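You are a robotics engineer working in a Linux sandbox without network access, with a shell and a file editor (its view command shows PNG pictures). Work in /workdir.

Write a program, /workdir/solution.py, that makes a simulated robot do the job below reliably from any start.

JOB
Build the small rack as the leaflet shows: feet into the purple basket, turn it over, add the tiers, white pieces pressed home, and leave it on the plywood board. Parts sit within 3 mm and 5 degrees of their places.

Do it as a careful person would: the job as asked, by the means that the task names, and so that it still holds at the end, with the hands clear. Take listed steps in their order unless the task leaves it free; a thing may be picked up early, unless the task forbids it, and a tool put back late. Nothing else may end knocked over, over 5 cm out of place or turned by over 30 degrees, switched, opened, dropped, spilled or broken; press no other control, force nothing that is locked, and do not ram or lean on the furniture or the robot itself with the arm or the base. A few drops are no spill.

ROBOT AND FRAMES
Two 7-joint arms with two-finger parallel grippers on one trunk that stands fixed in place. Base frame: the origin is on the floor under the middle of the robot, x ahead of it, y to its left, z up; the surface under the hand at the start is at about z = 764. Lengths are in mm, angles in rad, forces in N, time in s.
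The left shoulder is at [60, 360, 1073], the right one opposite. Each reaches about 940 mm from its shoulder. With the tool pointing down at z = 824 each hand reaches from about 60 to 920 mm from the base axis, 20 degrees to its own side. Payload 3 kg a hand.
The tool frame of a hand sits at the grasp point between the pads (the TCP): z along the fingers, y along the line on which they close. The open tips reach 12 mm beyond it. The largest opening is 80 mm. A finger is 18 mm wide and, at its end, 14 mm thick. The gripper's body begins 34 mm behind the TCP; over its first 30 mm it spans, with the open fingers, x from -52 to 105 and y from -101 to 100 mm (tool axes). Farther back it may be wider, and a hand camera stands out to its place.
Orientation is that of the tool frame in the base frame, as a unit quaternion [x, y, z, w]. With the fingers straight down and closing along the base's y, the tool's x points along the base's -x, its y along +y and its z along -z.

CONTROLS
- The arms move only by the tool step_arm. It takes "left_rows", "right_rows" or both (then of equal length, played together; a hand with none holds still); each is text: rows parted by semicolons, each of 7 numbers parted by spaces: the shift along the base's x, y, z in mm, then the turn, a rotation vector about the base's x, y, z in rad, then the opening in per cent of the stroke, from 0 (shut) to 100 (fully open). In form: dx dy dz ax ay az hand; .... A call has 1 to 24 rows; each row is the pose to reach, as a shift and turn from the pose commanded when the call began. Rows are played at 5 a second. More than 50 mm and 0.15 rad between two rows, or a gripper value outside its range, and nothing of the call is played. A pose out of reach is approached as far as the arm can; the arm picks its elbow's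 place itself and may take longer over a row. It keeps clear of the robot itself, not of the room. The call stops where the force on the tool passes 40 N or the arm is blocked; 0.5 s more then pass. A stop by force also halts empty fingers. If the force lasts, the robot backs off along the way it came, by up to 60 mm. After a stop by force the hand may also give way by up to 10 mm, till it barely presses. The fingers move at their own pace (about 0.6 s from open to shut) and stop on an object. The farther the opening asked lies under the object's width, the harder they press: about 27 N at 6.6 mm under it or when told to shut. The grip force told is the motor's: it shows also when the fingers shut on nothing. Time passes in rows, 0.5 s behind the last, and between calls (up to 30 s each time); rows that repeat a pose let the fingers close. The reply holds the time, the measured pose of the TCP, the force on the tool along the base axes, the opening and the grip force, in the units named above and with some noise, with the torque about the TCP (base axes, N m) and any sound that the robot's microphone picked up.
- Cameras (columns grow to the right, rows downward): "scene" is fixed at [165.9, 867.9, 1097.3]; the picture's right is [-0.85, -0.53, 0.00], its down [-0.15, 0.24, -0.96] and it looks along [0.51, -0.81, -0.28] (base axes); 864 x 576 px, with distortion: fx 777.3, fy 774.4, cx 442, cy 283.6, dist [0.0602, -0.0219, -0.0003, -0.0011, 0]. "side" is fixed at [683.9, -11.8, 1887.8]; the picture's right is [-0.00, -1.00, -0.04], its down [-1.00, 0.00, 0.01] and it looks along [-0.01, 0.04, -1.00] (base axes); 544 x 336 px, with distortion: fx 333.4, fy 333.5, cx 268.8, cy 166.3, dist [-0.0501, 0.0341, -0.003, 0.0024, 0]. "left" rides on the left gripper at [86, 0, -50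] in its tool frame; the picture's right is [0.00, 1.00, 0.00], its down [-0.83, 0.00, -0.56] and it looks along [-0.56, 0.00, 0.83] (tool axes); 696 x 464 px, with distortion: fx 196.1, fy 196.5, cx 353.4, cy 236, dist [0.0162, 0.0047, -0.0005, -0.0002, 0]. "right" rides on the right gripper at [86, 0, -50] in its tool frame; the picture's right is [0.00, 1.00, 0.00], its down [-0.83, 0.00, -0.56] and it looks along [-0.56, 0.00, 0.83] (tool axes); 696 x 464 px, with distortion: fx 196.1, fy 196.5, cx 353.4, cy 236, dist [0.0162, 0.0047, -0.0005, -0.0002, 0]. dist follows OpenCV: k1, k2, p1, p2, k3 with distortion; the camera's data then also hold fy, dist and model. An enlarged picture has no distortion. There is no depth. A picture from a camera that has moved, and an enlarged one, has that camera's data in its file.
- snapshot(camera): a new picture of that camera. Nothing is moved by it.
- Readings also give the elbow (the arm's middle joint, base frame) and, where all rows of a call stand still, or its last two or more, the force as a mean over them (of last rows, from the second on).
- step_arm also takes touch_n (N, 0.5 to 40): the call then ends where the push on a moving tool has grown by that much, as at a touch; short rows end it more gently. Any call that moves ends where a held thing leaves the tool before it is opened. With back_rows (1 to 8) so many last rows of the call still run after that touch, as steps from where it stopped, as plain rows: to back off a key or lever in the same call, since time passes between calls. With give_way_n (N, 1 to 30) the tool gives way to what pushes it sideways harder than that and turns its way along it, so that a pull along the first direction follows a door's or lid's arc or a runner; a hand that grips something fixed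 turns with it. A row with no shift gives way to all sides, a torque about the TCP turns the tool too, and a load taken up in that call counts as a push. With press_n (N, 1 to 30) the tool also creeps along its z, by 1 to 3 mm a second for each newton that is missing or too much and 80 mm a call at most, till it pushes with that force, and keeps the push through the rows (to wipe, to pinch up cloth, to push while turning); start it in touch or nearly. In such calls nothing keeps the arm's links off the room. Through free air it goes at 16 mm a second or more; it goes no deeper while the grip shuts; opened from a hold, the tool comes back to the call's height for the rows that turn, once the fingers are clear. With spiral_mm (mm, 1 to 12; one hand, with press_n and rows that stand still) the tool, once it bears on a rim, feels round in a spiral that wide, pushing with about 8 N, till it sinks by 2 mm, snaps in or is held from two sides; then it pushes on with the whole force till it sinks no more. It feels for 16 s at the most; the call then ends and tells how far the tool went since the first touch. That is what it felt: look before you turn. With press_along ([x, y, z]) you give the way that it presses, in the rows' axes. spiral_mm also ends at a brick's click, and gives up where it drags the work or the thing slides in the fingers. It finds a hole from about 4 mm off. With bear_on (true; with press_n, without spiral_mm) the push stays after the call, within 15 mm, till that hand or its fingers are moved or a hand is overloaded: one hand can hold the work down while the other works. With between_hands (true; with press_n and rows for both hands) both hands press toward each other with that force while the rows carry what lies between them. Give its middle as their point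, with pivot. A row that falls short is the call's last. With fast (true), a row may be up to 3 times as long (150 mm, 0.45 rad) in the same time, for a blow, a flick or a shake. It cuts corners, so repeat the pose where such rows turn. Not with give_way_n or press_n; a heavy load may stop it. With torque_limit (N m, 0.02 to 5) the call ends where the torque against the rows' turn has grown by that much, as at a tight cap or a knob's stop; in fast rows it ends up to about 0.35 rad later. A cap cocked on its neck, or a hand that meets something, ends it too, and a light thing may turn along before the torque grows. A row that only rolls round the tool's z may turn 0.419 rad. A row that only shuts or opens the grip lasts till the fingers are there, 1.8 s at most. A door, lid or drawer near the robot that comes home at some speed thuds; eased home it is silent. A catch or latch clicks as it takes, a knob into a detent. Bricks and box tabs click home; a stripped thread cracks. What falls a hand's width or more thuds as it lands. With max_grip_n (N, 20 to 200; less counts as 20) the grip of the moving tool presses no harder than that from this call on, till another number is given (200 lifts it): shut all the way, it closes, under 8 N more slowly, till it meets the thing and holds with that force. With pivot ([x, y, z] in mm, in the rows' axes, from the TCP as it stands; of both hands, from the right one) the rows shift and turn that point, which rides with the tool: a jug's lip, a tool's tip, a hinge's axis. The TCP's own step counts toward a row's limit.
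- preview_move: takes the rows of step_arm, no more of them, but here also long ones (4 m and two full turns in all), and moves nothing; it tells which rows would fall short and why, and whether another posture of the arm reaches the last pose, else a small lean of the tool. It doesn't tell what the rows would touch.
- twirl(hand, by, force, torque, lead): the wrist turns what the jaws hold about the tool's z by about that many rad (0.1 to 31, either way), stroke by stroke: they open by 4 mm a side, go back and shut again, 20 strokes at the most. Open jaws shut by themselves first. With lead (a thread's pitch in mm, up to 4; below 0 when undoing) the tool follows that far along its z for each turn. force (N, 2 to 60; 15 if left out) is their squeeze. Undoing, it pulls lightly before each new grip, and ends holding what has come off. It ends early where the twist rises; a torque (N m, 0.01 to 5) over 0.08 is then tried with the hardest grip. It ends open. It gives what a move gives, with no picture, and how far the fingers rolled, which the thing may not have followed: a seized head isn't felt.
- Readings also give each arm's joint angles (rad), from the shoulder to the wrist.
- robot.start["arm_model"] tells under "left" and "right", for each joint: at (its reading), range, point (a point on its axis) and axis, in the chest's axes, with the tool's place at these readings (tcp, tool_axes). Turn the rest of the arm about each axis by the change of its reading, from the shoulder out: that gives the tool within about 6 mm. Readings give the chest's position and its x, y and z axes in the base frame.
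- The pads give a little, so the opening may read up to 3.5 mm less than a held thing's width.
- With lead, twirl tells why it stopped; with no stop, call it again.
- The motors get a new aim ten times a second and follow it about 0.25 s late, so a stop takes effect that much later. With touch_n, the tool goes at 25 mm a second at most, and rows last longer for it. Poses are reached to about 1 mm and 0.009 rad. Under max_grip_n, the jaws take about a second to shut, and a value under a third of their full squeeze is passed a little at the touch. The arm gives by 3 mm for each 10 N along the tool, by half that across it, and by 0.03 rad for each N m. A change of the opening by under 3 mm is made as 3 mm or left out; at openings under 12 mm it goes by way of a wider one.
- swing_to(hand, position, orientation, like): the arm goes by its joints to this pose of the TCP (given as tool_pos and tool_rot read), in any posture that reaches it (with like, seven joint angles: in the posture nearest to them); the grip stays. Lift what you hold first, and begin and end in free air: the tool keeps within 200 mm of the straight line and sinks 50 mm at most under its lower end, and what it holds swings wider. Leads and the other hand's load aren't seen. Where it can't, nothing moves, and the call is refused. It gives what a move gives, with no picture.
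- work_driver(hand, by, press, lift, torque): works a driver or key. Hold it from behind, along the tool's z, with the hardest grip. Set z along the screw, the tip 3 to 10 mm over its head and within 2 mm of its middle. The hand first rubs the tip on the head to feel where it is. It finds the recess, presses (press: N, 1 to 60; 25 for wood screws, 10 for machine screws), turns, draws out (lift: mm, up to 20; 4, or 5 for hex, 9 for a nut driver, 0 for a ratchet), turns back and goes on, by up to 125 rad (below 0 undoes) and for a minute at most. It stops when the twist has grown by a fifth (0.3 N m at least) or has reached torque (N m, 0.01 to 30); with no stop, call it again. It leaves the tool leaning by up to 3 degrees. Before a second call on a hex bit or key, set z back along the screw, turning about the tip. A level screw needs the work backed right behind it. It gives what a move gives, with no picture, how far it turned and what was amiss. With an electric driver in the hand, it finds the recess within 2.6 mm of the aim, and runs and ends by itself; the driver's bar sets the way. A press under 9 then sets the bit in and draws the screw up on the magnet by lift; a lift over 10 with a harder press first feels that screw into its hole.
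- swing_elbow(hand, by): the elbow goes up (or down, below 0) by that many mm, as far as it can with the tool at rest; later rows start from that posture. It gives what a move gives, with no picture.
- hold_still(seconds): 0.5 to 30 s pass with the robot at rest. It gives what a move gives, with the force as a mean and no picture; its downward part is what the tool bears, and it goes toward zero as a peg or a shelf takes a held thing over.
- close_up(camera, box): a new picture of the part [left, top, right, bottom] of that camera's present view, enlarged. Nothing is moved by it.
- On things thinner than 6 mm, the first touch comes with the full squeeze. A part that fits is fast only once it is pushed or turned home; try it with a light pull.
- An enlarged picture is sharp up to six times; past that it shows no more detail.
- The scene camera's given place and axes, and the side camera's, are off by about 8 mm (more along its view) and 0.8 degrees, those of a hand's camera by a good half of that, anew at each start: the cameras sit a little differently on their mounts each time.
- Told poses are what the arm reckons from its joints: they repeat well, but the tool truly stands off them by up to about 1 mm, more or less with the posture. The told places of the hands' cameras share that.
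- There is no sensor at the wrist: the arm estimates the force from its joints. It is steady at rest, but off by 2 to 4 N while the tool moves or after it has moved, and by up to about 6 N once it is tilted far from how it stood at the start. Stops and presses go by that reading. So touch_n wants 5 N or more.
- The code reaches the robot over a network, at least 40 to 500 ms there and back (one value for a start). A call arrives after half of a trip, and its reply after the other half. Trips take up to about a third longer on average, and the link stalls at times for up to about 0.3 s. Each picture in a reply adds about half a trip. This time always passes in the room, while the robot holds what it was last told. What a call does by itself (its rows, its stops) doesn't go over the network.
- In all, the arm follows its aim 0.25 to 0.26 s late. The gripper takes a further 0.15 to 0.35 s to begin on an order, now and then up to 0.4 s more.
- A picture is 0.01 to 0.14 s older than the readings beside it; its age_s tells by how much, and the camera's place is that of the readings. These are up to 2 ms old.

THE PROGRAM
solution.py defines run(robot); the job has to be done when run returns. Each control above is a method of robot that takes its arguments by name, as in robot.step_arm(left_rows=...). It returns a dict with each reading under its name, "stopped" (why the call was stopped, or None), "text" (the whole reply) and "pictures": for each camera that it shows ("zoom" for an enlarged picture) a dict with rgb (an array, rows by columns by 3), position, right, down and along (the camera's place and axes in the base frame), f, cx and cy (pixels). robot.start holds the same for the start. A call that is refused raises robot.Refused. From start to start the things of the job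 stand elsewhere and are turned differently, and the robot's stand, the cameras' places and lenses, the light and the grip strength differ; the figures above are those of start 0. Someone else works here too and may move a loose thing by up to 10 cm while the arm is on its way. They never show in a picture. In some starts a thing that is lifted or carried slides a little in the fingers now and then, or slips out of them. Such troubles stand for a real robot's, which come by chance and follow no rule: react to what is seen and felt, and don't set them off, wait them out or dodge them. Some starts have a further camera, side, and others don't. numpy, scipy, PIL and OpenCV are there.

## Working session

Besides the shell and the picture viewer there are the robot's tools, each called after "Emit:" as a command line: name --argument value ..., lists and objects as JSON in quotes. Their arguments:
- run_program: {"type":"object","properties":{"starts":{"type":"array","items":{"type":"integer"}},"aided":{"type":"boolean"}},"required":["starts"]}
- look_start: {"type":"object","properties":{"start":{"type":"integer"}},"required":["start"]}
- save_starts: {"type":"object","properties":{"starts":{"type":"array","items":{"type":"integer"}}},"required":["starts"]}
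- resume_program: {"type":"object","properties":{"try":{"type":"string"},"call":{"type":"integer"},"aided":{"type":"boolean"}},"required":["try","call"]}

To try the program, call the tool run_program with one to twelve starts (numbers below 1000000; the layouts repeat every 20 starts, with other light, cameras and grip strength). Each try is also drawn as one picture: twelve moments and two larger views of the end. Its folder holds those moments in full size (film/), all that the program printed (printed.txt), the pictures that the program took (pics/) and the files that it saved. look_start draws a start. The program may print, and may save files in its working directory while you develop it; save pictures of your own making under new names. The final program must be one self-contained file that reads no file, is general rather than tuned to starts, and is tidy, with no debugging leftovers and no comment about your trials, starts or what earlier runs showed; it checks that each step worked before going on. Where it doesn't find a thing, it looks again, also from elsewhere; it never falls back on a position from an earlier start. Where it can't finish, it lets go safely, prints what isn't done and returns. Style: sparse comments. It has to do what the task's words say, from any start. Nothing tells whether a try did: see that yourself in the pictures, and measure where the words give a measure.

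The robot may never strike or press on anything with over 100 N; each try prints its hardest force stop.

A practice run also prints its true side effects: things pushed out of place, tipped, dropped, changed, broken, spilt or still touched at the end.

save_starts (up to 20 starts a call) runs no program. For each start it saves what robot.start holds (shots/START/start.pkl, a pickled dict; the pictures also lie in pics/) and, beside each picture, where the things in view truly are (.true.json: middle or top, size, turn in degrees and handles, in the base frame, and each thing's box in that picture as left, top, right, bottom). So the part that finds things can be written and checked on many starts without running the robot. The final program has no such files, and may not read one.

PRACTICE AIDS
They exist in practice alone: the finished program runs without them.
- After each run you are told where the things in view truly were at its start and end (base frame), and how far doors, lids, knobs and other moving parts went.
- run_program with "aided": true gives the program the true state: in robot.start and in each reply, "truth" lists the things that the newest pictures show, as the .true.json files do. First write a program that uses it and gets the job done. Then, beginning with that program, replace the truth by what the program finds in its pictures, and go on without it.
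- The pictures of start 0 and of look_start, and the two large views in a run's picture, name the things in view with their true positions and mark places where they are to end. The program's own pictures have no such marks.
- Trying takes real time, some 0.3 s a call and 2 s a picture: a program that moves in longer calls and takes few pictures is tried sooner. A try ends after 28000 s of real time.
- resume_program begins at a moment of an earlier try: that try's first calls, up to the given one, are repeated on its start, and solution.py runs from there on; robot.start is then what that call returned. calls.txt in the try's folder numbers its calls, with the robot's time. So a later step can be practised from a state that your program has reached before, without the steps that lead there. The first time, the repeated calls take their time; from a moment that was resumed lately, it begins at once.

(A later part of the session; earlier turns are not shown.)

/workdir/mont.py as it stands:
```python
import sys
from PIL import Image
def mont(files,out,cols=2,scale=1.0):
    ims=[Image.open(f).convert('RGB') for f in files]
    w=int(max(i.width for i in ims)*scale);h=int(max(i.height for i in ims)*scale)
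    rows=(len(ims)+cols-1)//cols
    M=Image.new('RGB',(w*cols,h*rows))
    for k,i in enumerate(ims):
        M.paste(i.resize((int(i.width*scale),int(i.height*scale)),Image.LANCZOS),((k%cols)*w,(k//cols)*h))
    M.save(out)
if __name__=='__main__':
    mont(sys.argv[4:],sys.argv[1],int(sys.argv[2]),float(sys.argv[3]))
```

```bash
cd /workdir; head -c 2500 runs/004_start0/printed.txt; cd runs/004_start0; python3 ../../mont.py ../../tmp/m1.png 3 0.9 v0[0-8]*.png; python3 ../../mont.py ../../tmp/m2.png 3 0.9 v09*.png v1*.png; python3 -c "
import pickle
p=pickle.load(open('v00_pink.pkl','rb'))
print({k:v for k,v in p.items() if k not in('rgb','truth')},p['rgb'].shape); print(p['truth'])"
```

```text
t: 1.7
left_tool_pos: [599.9, 335.5, 980.4]
left_tool_rot: [0.0, 1.0, -0.002, 0.0]
left_contact_force: [-0.5, -0.6, 1.6]
left_moment: [-0.09, 0.14, -0.02]
left_finger_gap: 80.1
left_gripper_force: 0.1
left_joint angles: [0.126, 0.091, -0.082, 2.206, 0.014, 0.845, 0.035]
left_elbow: [170.0, 353.1, 1380.1]
right_tool_pos: [581.7, -330.7, 1077.4]
right_tool_rot: [0.001, 1.0, 0.0, 0.001]
right_contact_force: [-1.0, -2.1, 0.2]
right_moment: [0.21, -0.04, 0.02]
right_finger_gap: 80.1
right_gripper_force: 0.0
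right_joint angles: [0.017, -0.079, 0.038, 2.145, 0.003, 1.073, 0.056]
right_elbow: [116.9, -356.2, 1394.1]
left joints allow a turn about the tool's z of: [3.665, -1.92]
chest position: [-0.4, -0.2, 1073.1]
chest axes: [[1.0, 0.0, 0.0002], [0.0, 1.0, 0.0002], [-0.0002, -0.0002, 1.0]] []
  err left [-0.1  0.5  0.4] [-0.23  0.    0.  ]
taken dict_keys(['stopped', 'text', 'taken', 'truth', 'pictures'])
pink [554. 335. 950.]
pink [640. 335. 920.]
pink [578. 368. 942.]
pink [578. 302. 942.]
pink [498. 335. 905.]
purple [662.  60. 940.]
purple [748.  60. 910.]
  err left [-29.14   0.4    9.47] [ -0.11 -11.51   0.03]
purple [686.  93. 932.]
  err left [-29.88   0.7   10.16] [-9.81 -5.74 -0.09]
purple [681.  31. 932.]
  err left [-29.11   0.43   9.66] [ 9.04 -7.18  0.04]
purple [598.  60. 886.]
  err left [-29.39   0.1   10.01] [ -0.07 -11.67   0.22]
  err left [-29.8   0.6  10.2] [ -0.23 -11.48  -0.  ]
foot [737. 159. 916.]
  err left [-29.27   0.14   9.49] [10.88 -3.98  0.02]
foot [675. 265. 909.]
  err left [-30.03   0.1    9.43] [  0.27 -11.47  -0.17]
foot [808. 265. 915.]
  err left [-33.44   0.7    8.97] [  0.14 -12.1    0.08]
side [808. 385. 940.]
  err left [-33.64   0.2    9.67] [  0.03 -12.1    0.11]
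side [675. 385. 934.]
  err left [-33.03   0.4    9.43] [ -0.  -12.2  -0. ]
side [749. 504. 934.]
  err left [-32.59   0.39   9.43] [-12.14  -2.22   0.2 ]
t: 59.4
left_tool_pos: [716.8, 503.9, 943.1]
left_tool_rot: [0.608, 0.727, -0.205, 0.246]
left_contact_force: [1.1, 1.1, 2.8]
left_mean force: [1.3, 0.95, 2.73]
left_moment: [-0.27, 0.07, -0.4]
left_finger_gap: 80.1
left_gripper_force: 0.0
left_joint angles: [-1.306, 1.265, 1.361, 1.597, -0.609, 1.161, -1.374]
left_elbow: [218.0, 634.9, 1151.8]
right_tool_pos: [581.7, -330.4, 1077.2]
right_tool_rot: [0.001, 1.0, 0.0, 0.0]
right_contact_force: [-2.3, -1.6, 0.1]
right_mean force: [-2.03, -1.66, 0.11]
right_moment: [0.06, -0.17, 0.01]
right_finger_gap: 80.1
right_gripper_force: 0.0
right_joint angles: [0.017, {'position': array([ 467.6,  335.1, 1000.4]), 'right': array([-1.e-03,  1.e+00,  6.e-04]), 'down': array([8.270e-01, 6.000e-04, 5.622e-01]), 'along': array([ 0.5622,  0.0011, -0.827 ]), 'f': 585.6, 'cx': 348.4, 'cy': 229.9, 'age_s': 0.096, 'tool': (array([553.8, 335.2, 950.3]), array([[-1.,  0.,  0.],
       [ 0.,  1.,  0.],
       [ 0.,  0., -1.]])), 'hand': 'left', 'gap': 80.1} (460, 696, 3)
[{'name': 'plywood board', 'top': [685.0, 60.0, 772.0], 'size': [840.0, 330.0], 'yaw': -90.0}, {'name': 'purple basket', 'centre': [705.0, 60.0, 795.0], 'size': [189.0, 123.0, 46.0], 'yaw': -90.0, 'tilt': 180, 'foot_top_z': [772.0, 818.0]}, {'name': 'small pink basket', 'centre': [597.0, 335.0, 795.0], 'size': [189.0, 123.0, 46.0], 'yaw': -90.0, 'tilt': 0, 'foot_top_z': [772.0, 818.0]}, {'name': 'small blue basket', 'centre': [597.0, -215.0, 795.0], 'size': [189.0, 123.0, 46.0], 'yaw': -90.0, 'tilt': 0, 'foot_top_z': [772.0, 818.0]}, {'name': 'small foot panel', 'centre': [765.0, 235.0, 801.0], 'size': [15.0, 119.0, 56.0], 'yaw':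 -90.0, 'tilt': 0, 'foot_top_z': [773.0, 829.0]}, {'name': 'small foot panel', 'centre': [765.0, -115.0, 801.0], 'size': [15.0, 119.0, 56.0], 'yaw': -90.0, 'tilt': 0, 'foot_top_z': [773.0, 829.0]}, {'name': 'small side panel', 'centre': [765.0, 355.0, 821.0], 'size': [15.0, 119.0, 96.0], 'yaw': -90.0, 'tilt': 0, 'foot_top_z': [773.0, 869.0]}, {'name': 'small side panel', 'centre': [765.0, -235.0, 821.0], 'size': [15.0, 119.0, 96.0], 'yaw': -90.0, 'tilt': 0, 'foot_top_z': [773.0, 869.0]}, {'name': 'small side panel', 'centre': [765.0, 415.0, 821.0], 'size': [15.0, 119.0, 96.0], 'yaw': -90.0, 'tilt': 0, 'foot_top_z': [773.0, 869.0]}, {'name': 'small side panel', 'centre': [765.0, -295.0, 821.0], 'size': [15.0, 119.0, 96.0], 'yaw': -90.0, 'tilt': 0, 'foot_top_z': [773.0, 869.0]}, {'name': 'arched handle', 'centre': [765.0, 295.0, 800.0], 'size': [15.0, 119.0, 54.0], 'yaw': -90.0, 'tilt': 0, 'foot_top_z': [773.0, 827.0]}, {'name': 'arched handle', 'centre': [765.0, -175.0, 800.0], 'size': [15.0, 119.0, 54.0], 'yaw': -90.0, 'tilt': 0, 'foot_top_z': [773.0, 827.0]}, {'name': 'rack parts board', 'centre': [685.0, 60.0, 774.0], 'size': [840.0, 330.0, 20.0], 'yaw': -90.0, 'tilt': 0, 'foot_top_z': [764.0, 784.0]}]
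```

View /workdir/tmp/m1.png

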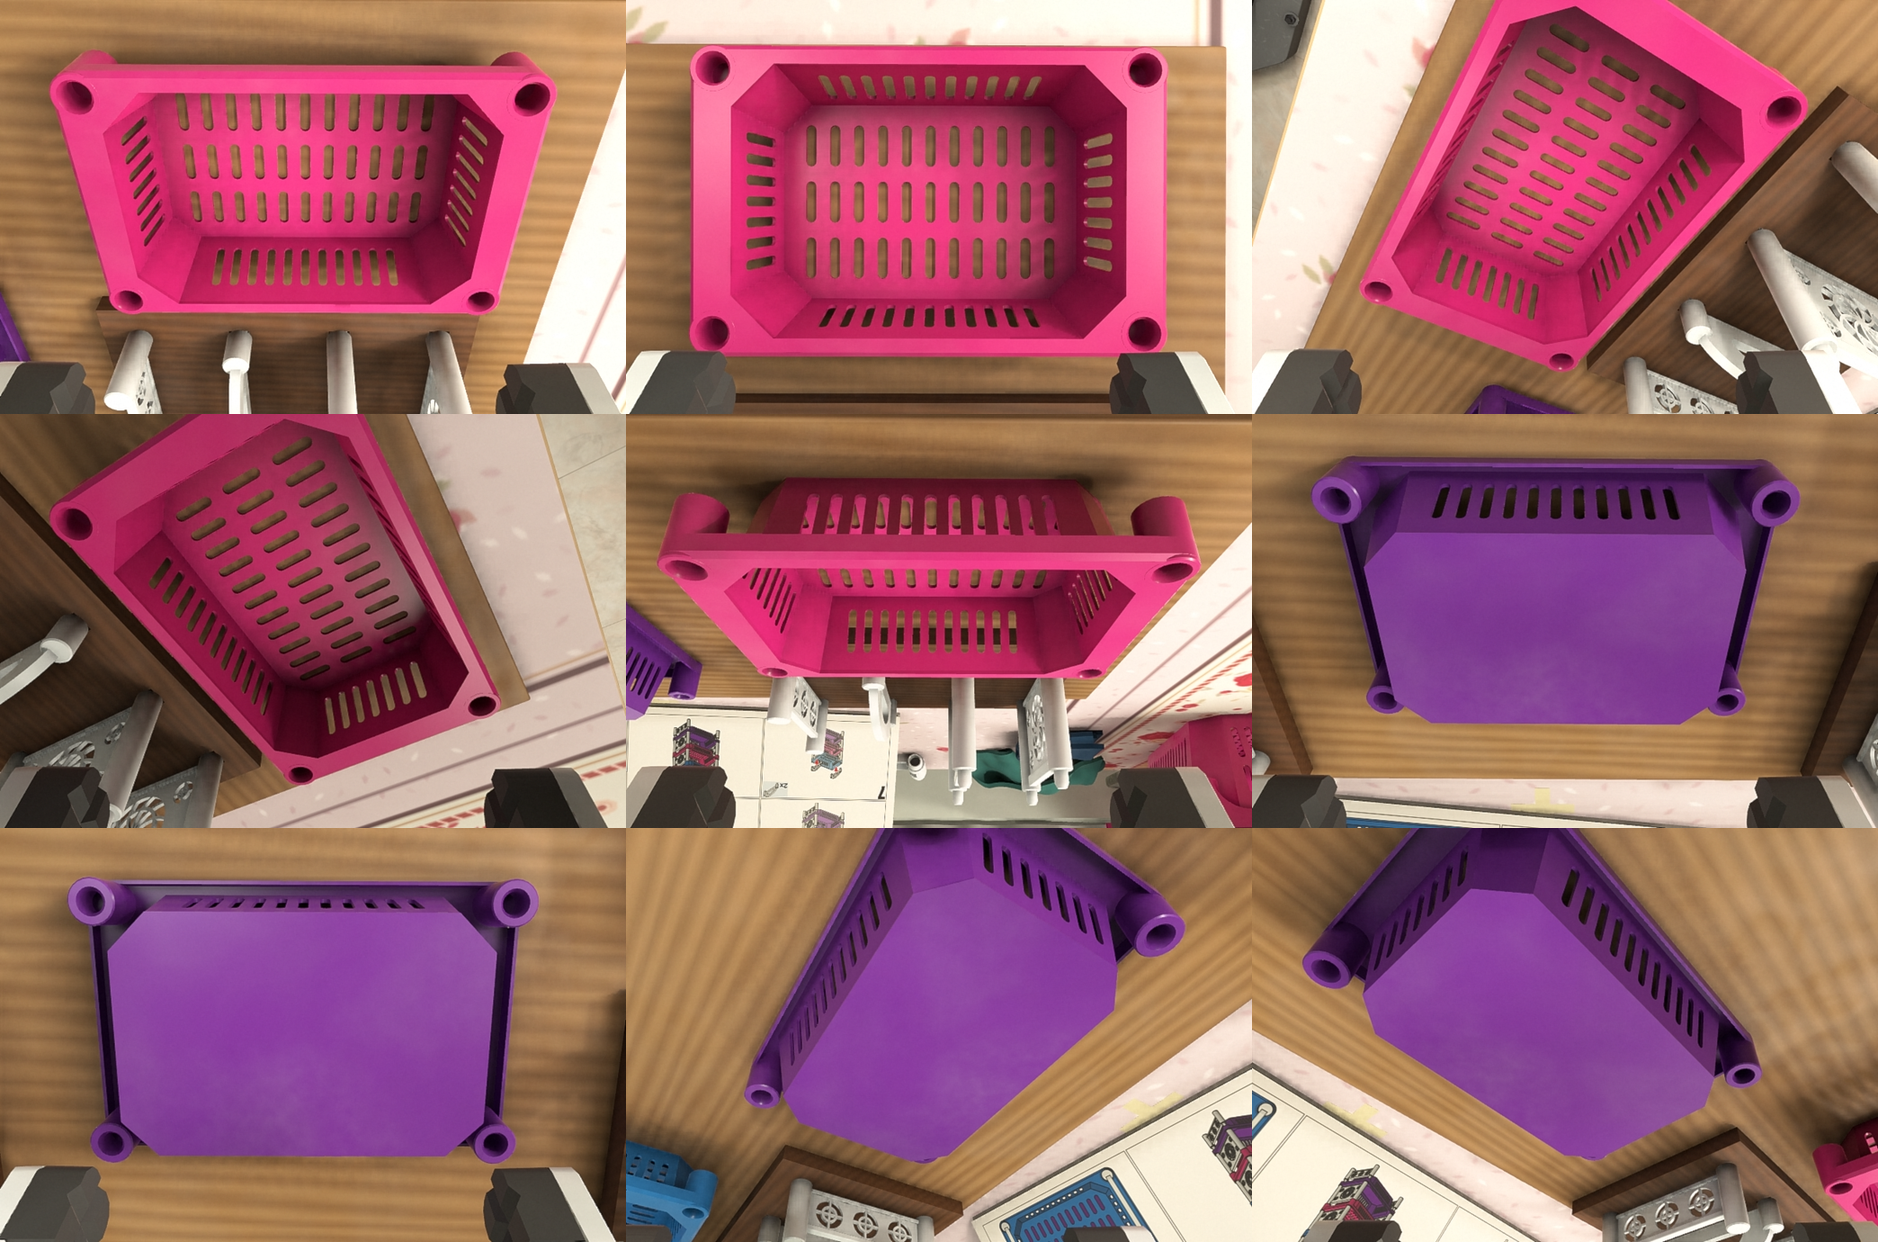

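View /workdir/tmp/m2.png

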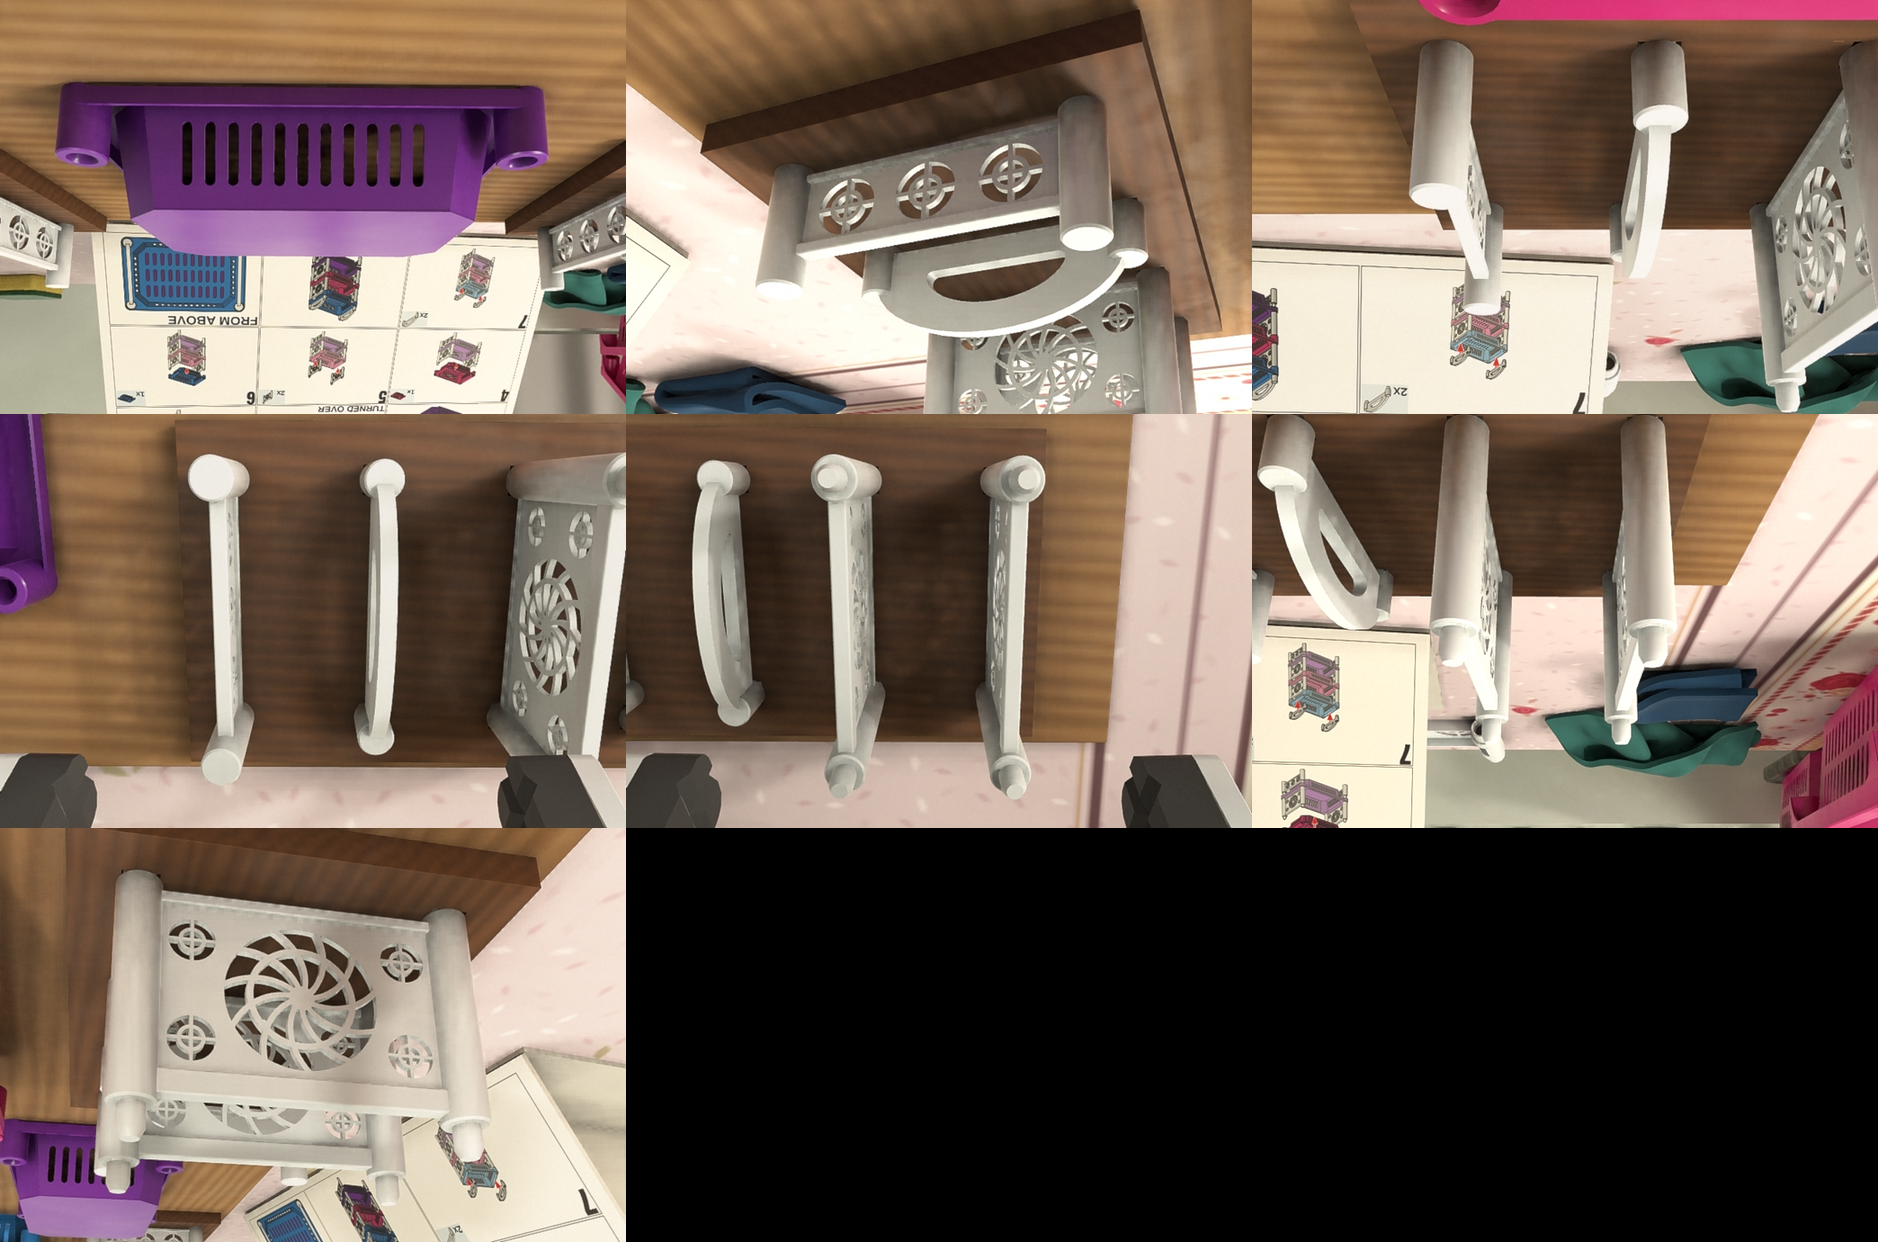

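```bash
cd /workdir; cat > dev/a_geom.py <<'EOF'
import cv2
import numpy as np
from scipy.spatial import ConvexHull
from scipy.spatial.transform import Rotation

# ---------------------------------------------------------------- poses


def pose(p=(0, 0, 0), R=None):
    T = np.eye(4)
    T[:3, 3] = p
    if R is not None:
        T[:3, :3] = R
    return T


def shift(x=0.0, y=0.0, z=0.0):
    return pose((x, y, z))


def turn(axis, degrees):
    return pose(R=Rotation.from_euler(axis, degrees, degrees=True).as_matrix())


def inv(T):
    return pose(-T[:3, :3].T @ T[:3, 3], T[:3, :3].T)


def apply(T, points):
    return np.asarray(points, float) @ T[:3, :3].T + T[:3, 3]


def rotvec(R):
    return Rotation.from_matrix(R[:3, :3]).as_rotvec()


def twist(v):
    return pose(v[:3], Rotation.from_rotvec(v[3:]).as_matrix())


def untwist(T):
    return np.r_[T[:3, 3], rotvec(T)]


def unit(v):
    return v / np.maximum(np.linalg.norm(v, axis=-1, keepdims=True), 1e-9)


def heading(T):
    return np.degrees(np.arctan2(T[1, 0], T[0, 0]))


def lean(T):
    return np.degrees(np.arccos(np.clip(T[2, 2], -1, 1)))


def apart(A, B):
    return np.linalg.norm(A[:3, 3] - B[:3, 3]), np.degrees(np.linalg.norm(rotvec(inv(A) @ B)))
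EOF
cat > dev/measure0.py <<'EOF'
import sys,pickle,glob
exec(open('/workdir/dev/a_geom.py').read())
from scipy.optimize import least_squares
def load(i): return pickle.load(open(glob.glob('/workdir/runs/004_start0/v%02d*.pkl'%i)[0],'rb'))
def cam(p):
    R=np.array([p['right'],p['down'],p['along']]).T
    u,_,vt=np.linalg.svd(R); return pose(p['position'],u@vt)
def proj(p,C,X):
    c=apply(inv(cam(p)@C),X); return c[...,:2]/c[...,2:]*p['f']+[p['cx'],p['cy']]
# socket centres picked in the montage (scale .9)
pts={0:[(77,95),(532,98),(126,299),(482,299)],1:[(712-626,69),(1145-626,70),(711-626,333),(1144-626,333)],
     3:[(75,521-414),None,(299,774-414),(482,704-414)],4:[(683-626,567-414),(1173-626,568-414),(773-626,672-414),(1087-626,673-414)],
     2:[None,(1784-1252,107),(1378-1252,292),(1562-1252,360)]}
pts[3]=[(75,521-414),None,(299,774-414),(482,704-414)]
def res(x):
    C=twist(x[:6]); out=[]
    for i,l in pts.items():
        p=P[i]
        for (sx,sy),u in zip([(-1,-1),(-1,1),(1,-1),(1,1)],l):
            if u is None: continue
            out+=list(proj(p,C,np.array([597+52*sx,335+85*sy,818.]))-np.array(u)/0.9)
    return np.array(out)
P={i:load(i) for i in range(16)}
if __name__=='__main__':
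    r=least_squares(res,np.zeros(6),loss='soft_l1'); print(r.x, r.fun.round(1))
    C=twist(r.x)
    def ortho(i,O,U,V,w,h,s=6):
        g=np.stack(np.meshgrid(np.arange(-w*s,w*s)/s,np.arange(-h*s,h*s)/s),-1)
        X=np.array(O)+g[...,:1]*U+g[...,1:]*V
        uv=proj(P[i],C,X).astype(np.float32)
        im=cv2.remap(P[i]['rgb'][...,::-1].copy(),uv[...,0],uv[...,1],cv2.INTER_CUBIC)
        for a in range(-w//10*10,w+1,10):
            cv2.line(im,((a+w)*s,0),((a+w)*s,2*h*s),(0,255,0) if a==0 else (120,120,0),1); cv2.putText(im,str(a),((a+w)*s+2,12),0,.4,(0,0,0),1)
        for a in range(-h//10*10,h+1,10):
            cv2.line(im,(0,(a+h)*s),(2*w*s,(a+h)*s),(0,255,0) if a==0 else (120,120,0),1); cv2.putText(im,str(a),(2,(a+h)*s-2),0,.4,(0,0,0),1)
        return im
    X,Y,Z=np.eye(3)
    a=ortho(1,[597,335,818],Y,X,100,66,4); b=ortho(6,[705,60,818],Y,X,100,66,4)
    c=ortho(10,[765,232,800],X,-Z,66,40,6); d=ortho(10,[765,292,800],X,-Z,66,40,6); e=ortho(15,[765,418,825],X,-Z,66,50,6)
    M=np.zeros((528+600+480,1600,3),np.uint8); M[:528,:800]=a; M[:528,800:]=b; M[528:1008,:792]=c; M[528:1128,800:1592]=e; M[1008:1488,:792]=d
    cv2.imwrite('/workdir/tmp/m1.png',M[:1490])
EOF
python3 dev/measure0.py
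```

```text
[ 1.88621302e+00 -2.09115323e-01 -2.09157560e+00 -1.08785108e-02
  8.95512702e-03 -1.60429112e-03] [-3.800e+00  2.400e+00 -1.400e+00  1.200e+00  2.200e+00  6.000e-01
 -3.500e+00  7.000e-01  1.400e+00 -8.000e-01  1.000e-01  6.000e-01
  3.300e+00 -0.000e+00 -8.000e-01 -4.000e-01  2.619e+02 -1.618e+02
 -2.495e+02 -2.772e+02 -2.019e+02  7.620e+01  2.500e+00  4.000e+00
 -2.000e+00  4.900e+00  4.000e-01 -1.800e+00  5.000e-01 -2.400e+00
 -2.620e+02 -1.612e+02  2.032e+02  7.440e+01  2.450e+02 -2.748e+02]
```

View /workdir/tmp/m1.png

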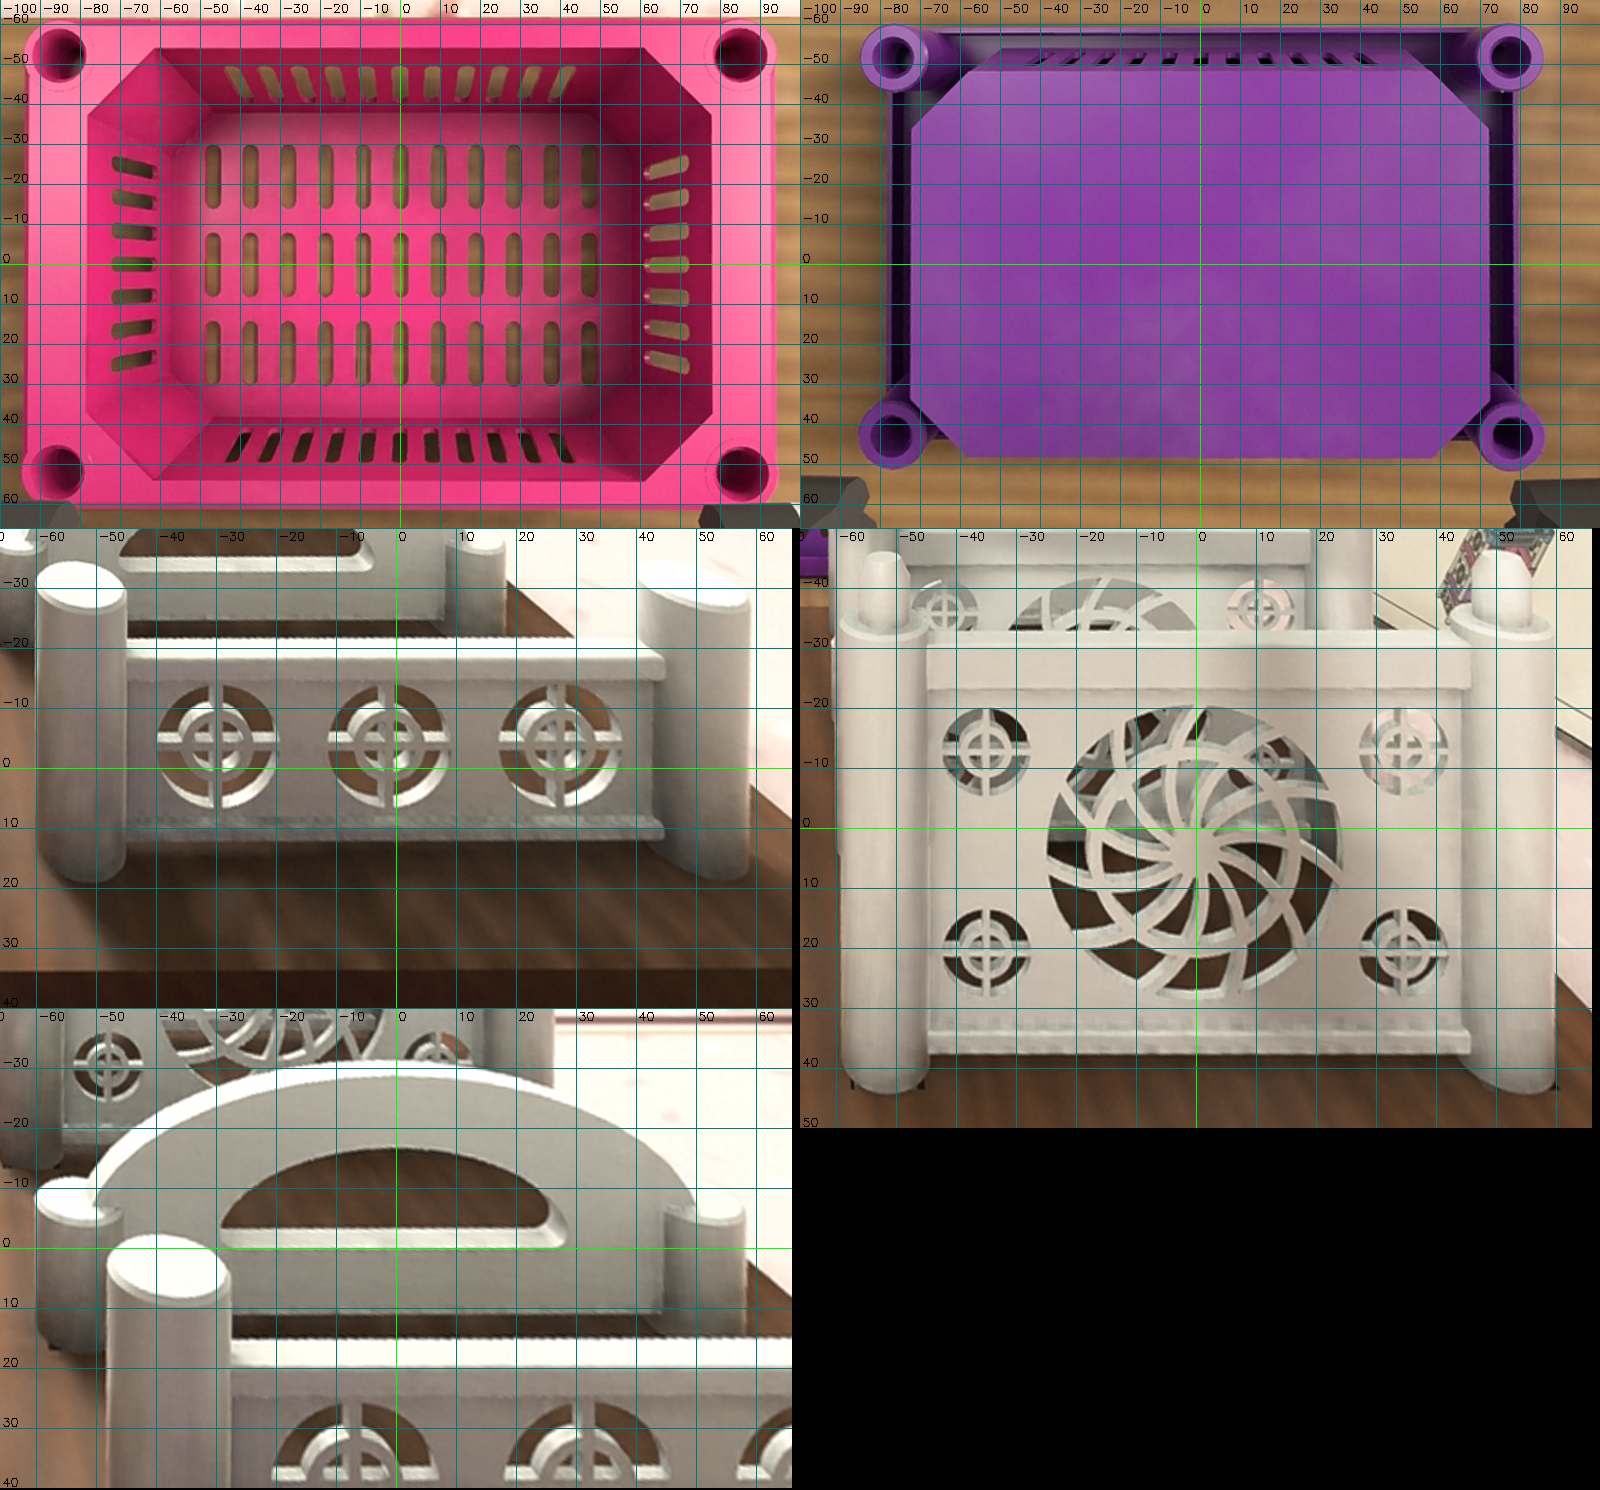

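```bash
cd /workdir; cat > dev/b_shapes.py <<'EOF'


# ---------------------------------------------------------------- shapes


class Shape:
    """Edges to look for, with the convex solids that may hide them."""

    def __init__(self):
        self.points = np.zeros((0, 3))
        self.tangents = np.zeros((0, 3))
        self.rods = []
        self.solids = []
        self.hulls = []

    def add(self, points, tangents):
        self.points = np.vstack([self.points, points])
        self.tangents = np.vstack([self.tangents, unit(np.broadcast_to(tangents, points.shape))])

    def line(self, a, b, count):
        a, b = np.array(a, float), np.array(b, float)
        self.add(a + np.outer((np.arange(count) + 0.5) / count, b - a), b - a)

    def outline(self, corners, counts):
        for a, b, count in zip(corners, np.roll(corners, -1, 0), counts):
            self.line(a, b, count)

    def oval(self, centre, u, v, count, span=(0, 360)):
        a = np.radians(span[0] + (np.arange(count) + 0.5) / count * (span[1] - span[0]))
        c, s = np.cos(a)[:, None], np.sin(a)[:, None]
        self.add(np.array(centre) + c * u + s * v, c * v - s * u)

    def ring(self, x, y, z, r, count=16):
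        self.oval((x, y, z), np.array([r, 0, 0]), np.array([0, r, 0]), count)

    def solid(self, corners):
        corners = np.array(corners, float)
        hull = ConvexHull(corners)
        self.solids.append(np.unique(hull.equations.round(5), axis=0))
        self.hulls.append(corners[hull.vertices])

    def block(self, xs, ys, zs):
        self.solid([(x, y, z) for x in xs for y in ys for z in zs])

    def rod(self, x, y, z0, z1, r, count):
        a = np.arange(12) * np.pi / 6
        self.solid([(x + r * np.cos(t), y + r * np.sin(t), z) for t in a for z in (z0, z1)])
        self.rods.append((x, y, z0, z1, r, count))

    def edges(self, eye):
        """Edge points and their directions for an eye at this place."""
        points, tangents = [self.points], [self.tangents]
        for x, y, z0, z1, r, count in self.rods:
            towards = np.arctan2(eye[1] - y, eye[0] - x)
            half = np.arccos(min(1.0, r / max(np.hypot(eye[0] - x, eye[1] - y), 1e-6)))
            z = z0 + (np.arange(count) + 0.5) / count * (z1 - z0)
            for a in (towards - half, towards + half):
                points.append(np.c_[np.full(count, x + r * np.cos(a)), np.full(count, y + r * np.sin(a)), z])
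                tangents.append(np.tile([0.0, 0.0, 1.0], (count, 1)))
        return np.vstack(points), np.vstack(tangents)

    def hides(self, eye, points, skin=0.25):
        """Which points lie behind or inside this shape, seen from the eye."""
        hidden = np.zeros(len(points), bool)
        rays = points - eye
        for planes in self.solids:
            start = planes[:, :3] @ eye + planes[:, 3] + skin
            slope = rays @ planes[:, :3].T
            t = -start / np.where(np.abs(slope) < 1e-9, 1e-9, slope)
            enter = np.where(slope < 0, t, 0).max(1)
            leave = np.where(slope >= 0, t, 1).min(1)
            hidden |= np.maximum(enter, 0) < np.minimum(leave, 1)
        return hidden


def octagon(a, b, cut, z):
    return np.array([(a, b - cut, z), (a - cut, b, z), (cut - a, b, z), (-a, b - cut, z),
                     (-a, cut - b, z), (cut - a, -b, z), (a - cut, -b, z), (a, cut - b, z)], float)
EOF
cat > dev/b_models_param.py <<'EOF'

DIM=dict(sx=85,sy=52,br=9.5,bh=24,mt=6.8,mb=5.8,ox=78,oy=54,oc=16,bx=72,by=48,bc=14,bz=45.5,rx=93,ry=60,rz0=1.2,rz1=7,top=0.3,
         pr=7.5,fh=45,fr1=35.5,fr0=4,frt=2.5,fbt=2.5,sh=74,sr1=71,sr0=4,srt=2.5,sbt=2.5,pegr=4.5,peg=11,tip=3,ch=0.7,
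         hp=22,ht=2.5,h1=44,h0=4.5,ha=52,hc=18,hia=29,hi1=32,hi0=15.5,hic=15.5,
         fw=10.2,fwx=29,fwz=20,sw=24.5,swz=37,ssw=7.5,ssx=35,ssz1=54,ssz0=20.5,wt=1.5)
def basket_shape(d):
    s=Shape()
    for i in (-1,1):
        for j in (-1,1):
            x,y=i*d['sx'],j*d['sy']
            s.rod(x,y,-d['bh'],0,d['br'],5)
            s.ring(x,y,0,d['mt']); s.ring(x,y,-d['bh'],d['mb'],12); s.ring(x,y,-d['bh'],d['br'])
            a=np.degrees(np.arctan2(j,i))
            s.oval((x,y,-d['top']),np.array([d['br'],0,0]),np.array([0,d['br'],0]),8,(a-70,a+70))
        for z in (-d['rz0'],-d['rz1']):
            s.line((-76,i*d['ry'],z),(76,i*d['ry'],z),24); s.line((i*d['rx'],-43,z),(i*d['rx'],43,z),16)
    counts=[3,18,3,12]*2
    top=octagon(d['ox'],d['oy'],d['oc'],-d['top']); bot=octagon(d['bx'],d['by'],d['bc'],-d['bz'])
    s.outline(top,counts); s.outline(bot,counts)
    s.solid(np.vstack([top+[0,0,-.01],bot]))
    s.solid(np.vstack([octagon(d['rx'],d['ry'],8,-d['rz0']),octagon(d['rx'],d['ry'],8,-d['rz1']),octagon(d['rx']-1.5,d['ry']-1.5,8,-d['top'])]))
    return s
def posts(s,d,h,n):
    for x in (-d['sy'],d['sy']):
        s.rod(x,0,0,h,d['pr'],n); s.ring(x,0,h-d['ch'],d['pr']); s.ring(x,0,d['ch'],d['pr'])
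def web(s,d,z0,z1,t0,t1):
    s.block((-45,45),(-d['wt'],d['wt']),(z0,z1)); s.block((-45,45),(-t1,t1),(z1-4,z1)); s.block((-45,45),(-t0,t0),(z0,z0+2.5))
    for j in (-1,1):
        s.line((-43,j*t1,z1),(43,j*t1,z1),16); s.line((-43,j*t0,z0),(43,j*t0,z0),16)
EX,EY,EZ=np.eye(3)
def foot_shape(d):
    s=Shape(); posts(s,d,d['fh'],9); web(s,d,d['fr0'],d['fr1'],d['fbt'],d['frt'])
    for j in(-1,1):
        for x in(-d['fwx'],0,d['fwx']): s.oval((x,j*d['wt'],d['fwz']),EX*d['fw'],EZ*d['fw'],8)
    return s
def side_shape(d):
    s=Shape(); posts(s,d,d['sh'],14); web(s,d,d['sr0'],d['sr1'],d['sbt'],d['srt'])
    for x in (-d['sy'],d['sy']):
        s.rod(x,0,d['sh'],d['sh']+7,d['pegr'],3); s.ring(x,0,d['sh']+d['peg'],d['tip'],8)
    for j in(-1,1):
        s.oval((0,j*d['wt'],d['swz']),EX*d['sw'],EZ*d['sw'],20)
        for x in(-1,1):
            for z in(d['ssz0'],d['ssz1']): s.oval((x*d['ssx'],j*d['wt'],z),EX*d['ssw'],EZ*d['ssw'],4)
    return s
def handle_shape(d):
    s=Shape(); posts(s,d,d['hp'],5)
    a=np.linspace(0,np.pi,13)
    s.solid([(d['ha']*np.cos(t),y,d['hc']+(d['h1']-d['hc'])*np.sin(t)) for t in a for y in(-d['ht'],d['ht'])]+[(x,y,d['h0']) for x in(-45,45) for y in(-d['ht'],d['ht'])])
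    for j in(-1,1):
        y=j*d['ht']
        s.oval((0,y,d['hc']),EX*d['ha'],EZ*(d['h1']-d['hc']),24,(18,162)); s.line((-43,y,d['h0']),(43,y,d['h0']),16)
        s.oval((0,y,d['hic']),EX*d['hia'],EZ*(d['hi1']-d['hic']),12,(20,160)); s.line((-24,y,d['hi0']),(24,y,d['hi0']),8)
    return s
def shapes(d): return dict(basket=basket_shape(d),foot=foot_shape(d),side=side_shape(d),handle=handle_shape(d))
EOF
cat > dev/measure1.py <<'EOF'
import sys,pickle,glob
for f in ('a_geom','b_shapes','b_models_param'): exec(open(f'/workdir/dev/{f}.py').read())
from scipy.optimize import least_squares
def load(i): return pickle.load(open(glob.glob('/workdir/runs/004_start0/v%02d*.pkl'%i)[0],'rb'))
def cam(p):
    R=np.array([p['right'],p['down'],p['along']]).T
    u,_,vt=np.linalg.svd(R); return pose(p['position'],u@vt)
P={i:load(i) for i in range(16)}
def feat(rgb):
    a=cv2.GaussianBlur(rgb.astype(np.float32),(0,0),0.7); s=a.sum(2)+40
    return np.dstack([np.sqrt(s/765)*1.5,(a[...,0]-a[...,1])/s,(a[...,2]-a[...,1])/s])
F={i:feat(P[i]['rgb']) for i in P}
B=[('basket',shift(597,335,818)@turn('z',90)),('basket',shift(705,60,772)@turn('z',90)@turn('x',180)),('foot',shift(765,235,784)),('handle',shift(765,295,784)),('side',shift(765,355,784)),('side',shift(765,415,784)),('foot',shift(765,-115,784))]
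def proj(p,C,X):
    c=apply(inv(cam(p)@C),X); return c[...,:2]/c[...,2:]*p['f']+[p['cx'],p['cy']]
x=np.array([1.9,-.2,-2.1,-.0109,.009,-.0016]); d=dict(DIM)
keys=list(DIM); off=np.zeros((16,6))
for it,sig in enumerate([4,3,2.5,2,1.5,1.2,1,1,0.8,0.8]):
    S=shapes(d); M=[]
    for i,p in P.items():
        C=twist(x)@twist(off[i])
        eye=(cam(p)@C)[:3,3]; im=cv2.resize(p['rgb'][...,::-1],None,fx=2,fy=2,interpolation=cv2.INTER_CUBIC)
        for k,(name,T) in enumerate(B):
            e=apply(inv(T),eye); pts,tan=S[name].edges(e); X=apply(T,pts)
            uv=proj(p,C,X); t=proj(p,C,apply(T,pts+0.5*tan))-uv; n=unit(t)[:,::-1]*[1,-1]
            h,w=p['rgb'].shape[:2]
            ok=(uv[:,0]>10)&(uv[:,0]<w-10)&(uv[:,1]>10)&(uv[:,1]<h-10)&(apply(inv(cam(p)),X)[:,2]>20)
            for nm,T2 in B: ok&=~S[nm].hides(apply(inv(T2),eye),apply(inv(T2),X))
            idx=np.nonzero(ok)[0]
            if len(idx)<10: continue
            s=np.arange(-10,10.1,.5); q=(uv[idx,None]+s[None,:,None]*n[idx,None]).astype(np.float32)
            pr=cv2.remap(F[i],q[...,0],q[...,1],cv2.INTER_LINEAR)
            g=np.linalg.norm(pr[:,2:]-pr[:,:-2],axis=2); s=s[1:-1]
            pk=(g[:,1:-1]>g[:,:-2])&(g[:,1:-1]>=g[:,2:]); gg=g[:,1:-1]
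            sub=s[1:-1]+0.25*(g[:,:-2]-g[:,2:])/np.minimum(g[:,:-2]-2*gg+g[:,2:],-1e-9)
            sc=pk*gg**2/(gg**2+0.04**2)*np.exp(-0.5*(np.clip(sub,-30,30)/(1.5*sig))**2); j=sc.argmax(1); r=np.arange(len(j))
            good=sc[r,j]>0.15; tgt=uv[idx]+sub[r,j][:,None]*n[idx]
            M.append((i,k,e,idx[good],tgt[good],n[idx][good],sc[r,j][good]))
            for a,b,gd in zip(uv[idx],sub[r,j],good): cv2.circle(im,tuple(int(v) for v in (a+.25)*2*16),20,(0,255,0) if gd and abs(b)<1 else (255,0,0) if gd else (0,0,255),-1,cv2.LINE_AA,4)
        if it==9: cv2.imwrite('/workdir/tmp/f%02d.png'%i,im)
    def res(v,S=None):
        dd=dict(zip(keys,v[6:6+len(keys)])); 
        key=tuple(v[6:6+len(keys)])
        if res.key!=key: res.key=key; res.S=shapes(dd)
        o=v[6+len(keys):].reshape(16,6); out=[]
        for i,k,e,idx,tgt,n,w in M:
            pts,_=res.S[B[k][0]].edges(e)
            out.append(((proj(P[i],twist(v[:6])@twist(o[i]),apply(B[k][1],pts[idx]))-tgt)*n).sum(1)*np.sqrt(w))
        return np.concatenate(out)
    res.key=None
    v=np.r_[x,[d[k] for k in keys],off.ravel()]
    r0=res(v); eps=np.r_[[.01]*3,[1e-4]*3,[.01]*len(keys),([.01]*3+[1e-4]*3)*16]
    J=np.array([(res(v+np.eye(len(v))[a]*eps[a])-r0)/eps[a] for a in range(len(v))]).T
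    v0=np.r_[x,[DIM[k] for k in keys],np.zeros(96)]
    pri=1/np.r_[[10]*3,[.1]*3,[0.3 if it<2 else 1.0]*len(keys),([.06]*3+[2e-4]*3)*16]**2
    dv=np.zeros(len(v))
    for _ in range(5):
        w=1/(1+((r0+J@dv)/(0.6*sig))**2)
        dv=-np.linalg.solve(J.T@(J*w[:,None])+np.diag(pri),J.T@(w*r0)+pri*(v-v0))
    v+=dv; x=v[:6]; d=dict(zip(keys,v[6:6+len(keys)])); off=v[6+len(keys):].reshape(16,6)
    print(it,len(r0),np.median(abs(r0)).round(2),x.round(4))
print({k:round(float(v),2) for k,v in d.items()}); print((off*[1,1,1,1000,1000,1000]).round(2))
EOF
time python3 dev/measure1.py; python3 mont.py tmp/m1.png 2 0.72 tmp/f00.png tmp/f04.png tmp/f05.png tmp/f10.png tmp/f13.png tmp/f15.png
```

```text
0 6807 1.37 [ 2.9516e+00  1.2370e+00 -1.8559e+00 -3.5000e-03  4.0000e-03 -2.5000e-03]
1 6750 0.44 [ 3.1576e+00  1.5400e+00 -1.7532e+00 -2.0000e-03  3.1000e-03 -2.8000e-03]
2 6734 0.34 [ 3.1836e+00  1.6992e+00 -1.7492e+00 -1.6000e-03  2.9000e-03 -2.9000e-03]
3 6673 0.32 [ 3.1782e+00  1.7111e+00 -1.7454e+00 -1.6000e-03  3.0000e-03 -2.9000e-03]
4 6614 0.3 [ 3.1835e+00  1.6962e+00 -1.7312e+00 -1.7000e-03  2.9000e-03 -2.9000e-03]
5 6534 0.29 [ 3.1931e+00  1.6599e+00 -1.7136e+00 -1.8000e-03  2.9000e-03 -2.9000e-03]
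6 6470 0.27 [ 3.1984e+00  1.6357e+00 -1.7015e+00 -1.8000e-03  2.9000e-03 -2.9000e-03]
7 6452 0.27 [ 3.1936e+00  1.6218e+00 -1.6980e+00 -1.9000e-03  2.9000e-03 -3.0000e-03]
8 6344 0.26 [ 3.1983e+00  1.6028e+00 -1.6841e+00 -1.9000e-03  2.9000e-03 -3.0000e-03]
9 6347 0.26 [ 3.2014e+00  1.5946e+00 -1.6805e+00 -1.9000e-03  2.8000e-03 -3.0000e-03]
{'sx': 85.07, 'sy': 51.99, 'br': 9.26, 'bh': 26.86, 'mt': 6.63, 'mb': 5.64, 'ox': 77.86, 'oy': 53.92, 'oc': 16.79, 'bx': 72.24, 'by': 48.06, 'bc': 14.53, 'bz': 45.87, 'rx': 92.79, 'ry': 59.88, 'rz0': -0.02, 'rz1': 8.98, 'top': 0.08, 'pr': 7.57, 'fh': 44.86, 'fr1': 33.93, 'fr0': 3.24, 'frt': 2.94, 'fbt': 2.96, 'sh': 74.83, 'sr1': 71.91, 'sr0': 3.37, 'srt': 2.89, 'sbt': 3.07, 'pegr': 4.39, 'peg': 10.79, 'tip': 2.91, 'ch': 0.57, 'hp': 21.93, 'ht': 3.11, 'h1': 44.02, 'h0': 3.92, 'ha': 51.22, 'hc': 17.24, 'hia': 29.43, 'hi1': 31.89, 'hi0': 15.1, 'hic': 15.7, 'fw': 10.39, 'fwx': 28.99, 'fwz': 18.08, 'sw': 24.79, 'swz': 36.09, 'ssw': 7.37, 'ssx': 34.98, 'ssz1': 53.01, 'ssz0': 19.06, 'wt': 1.25}
[[-0.02 -0.03 -0.05  0.02 -0.1  -0.02]
 [ 0.11  0.03  0.03 -0.07  0.27  0.03]
 [-0.05 -0.04 -0.01  0.09 -0.1  -0.01]
 [ 0.11  0.01  0.02 -0.03  0.31 -0.01]
 [-0.1  -0.14 -0.06  0.36 -0.37 -0.01]
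 [ 0.1   0.09  0.   -0.24  0.3   0.01]
 [ 0.02  0.01  0.09 -0.03  0.04  0.  ]
 [ 0.04 -0.04 -0.01  0.11  0.13  0.01]
 [ 0.01  0.04  0.04 -0.09  0.01 -0.05]
 [-0.01  0.05 -0.04 -0.18 -0.07 -0.04]
 [ 0.   -0.07 -0.03  0.17  0.02  0.01]
 [ 0.   -0.14 -0.07  0.32 -0.02 -0.04]
 [-0.14  0.06  0.07 -0.13 -0.35  0.04]
 [ 0.06  0.01  0.04 -0.01  0.22  0.1 ]
 [-0.02  0.01 -0.04 -0.03 -0.07 -0.06]
 [-0.09  0.13  0.02 -0.26 -0.22  0.06]]
real	0m29.753s
user	0m30.354s
sys	0m0.284s
```

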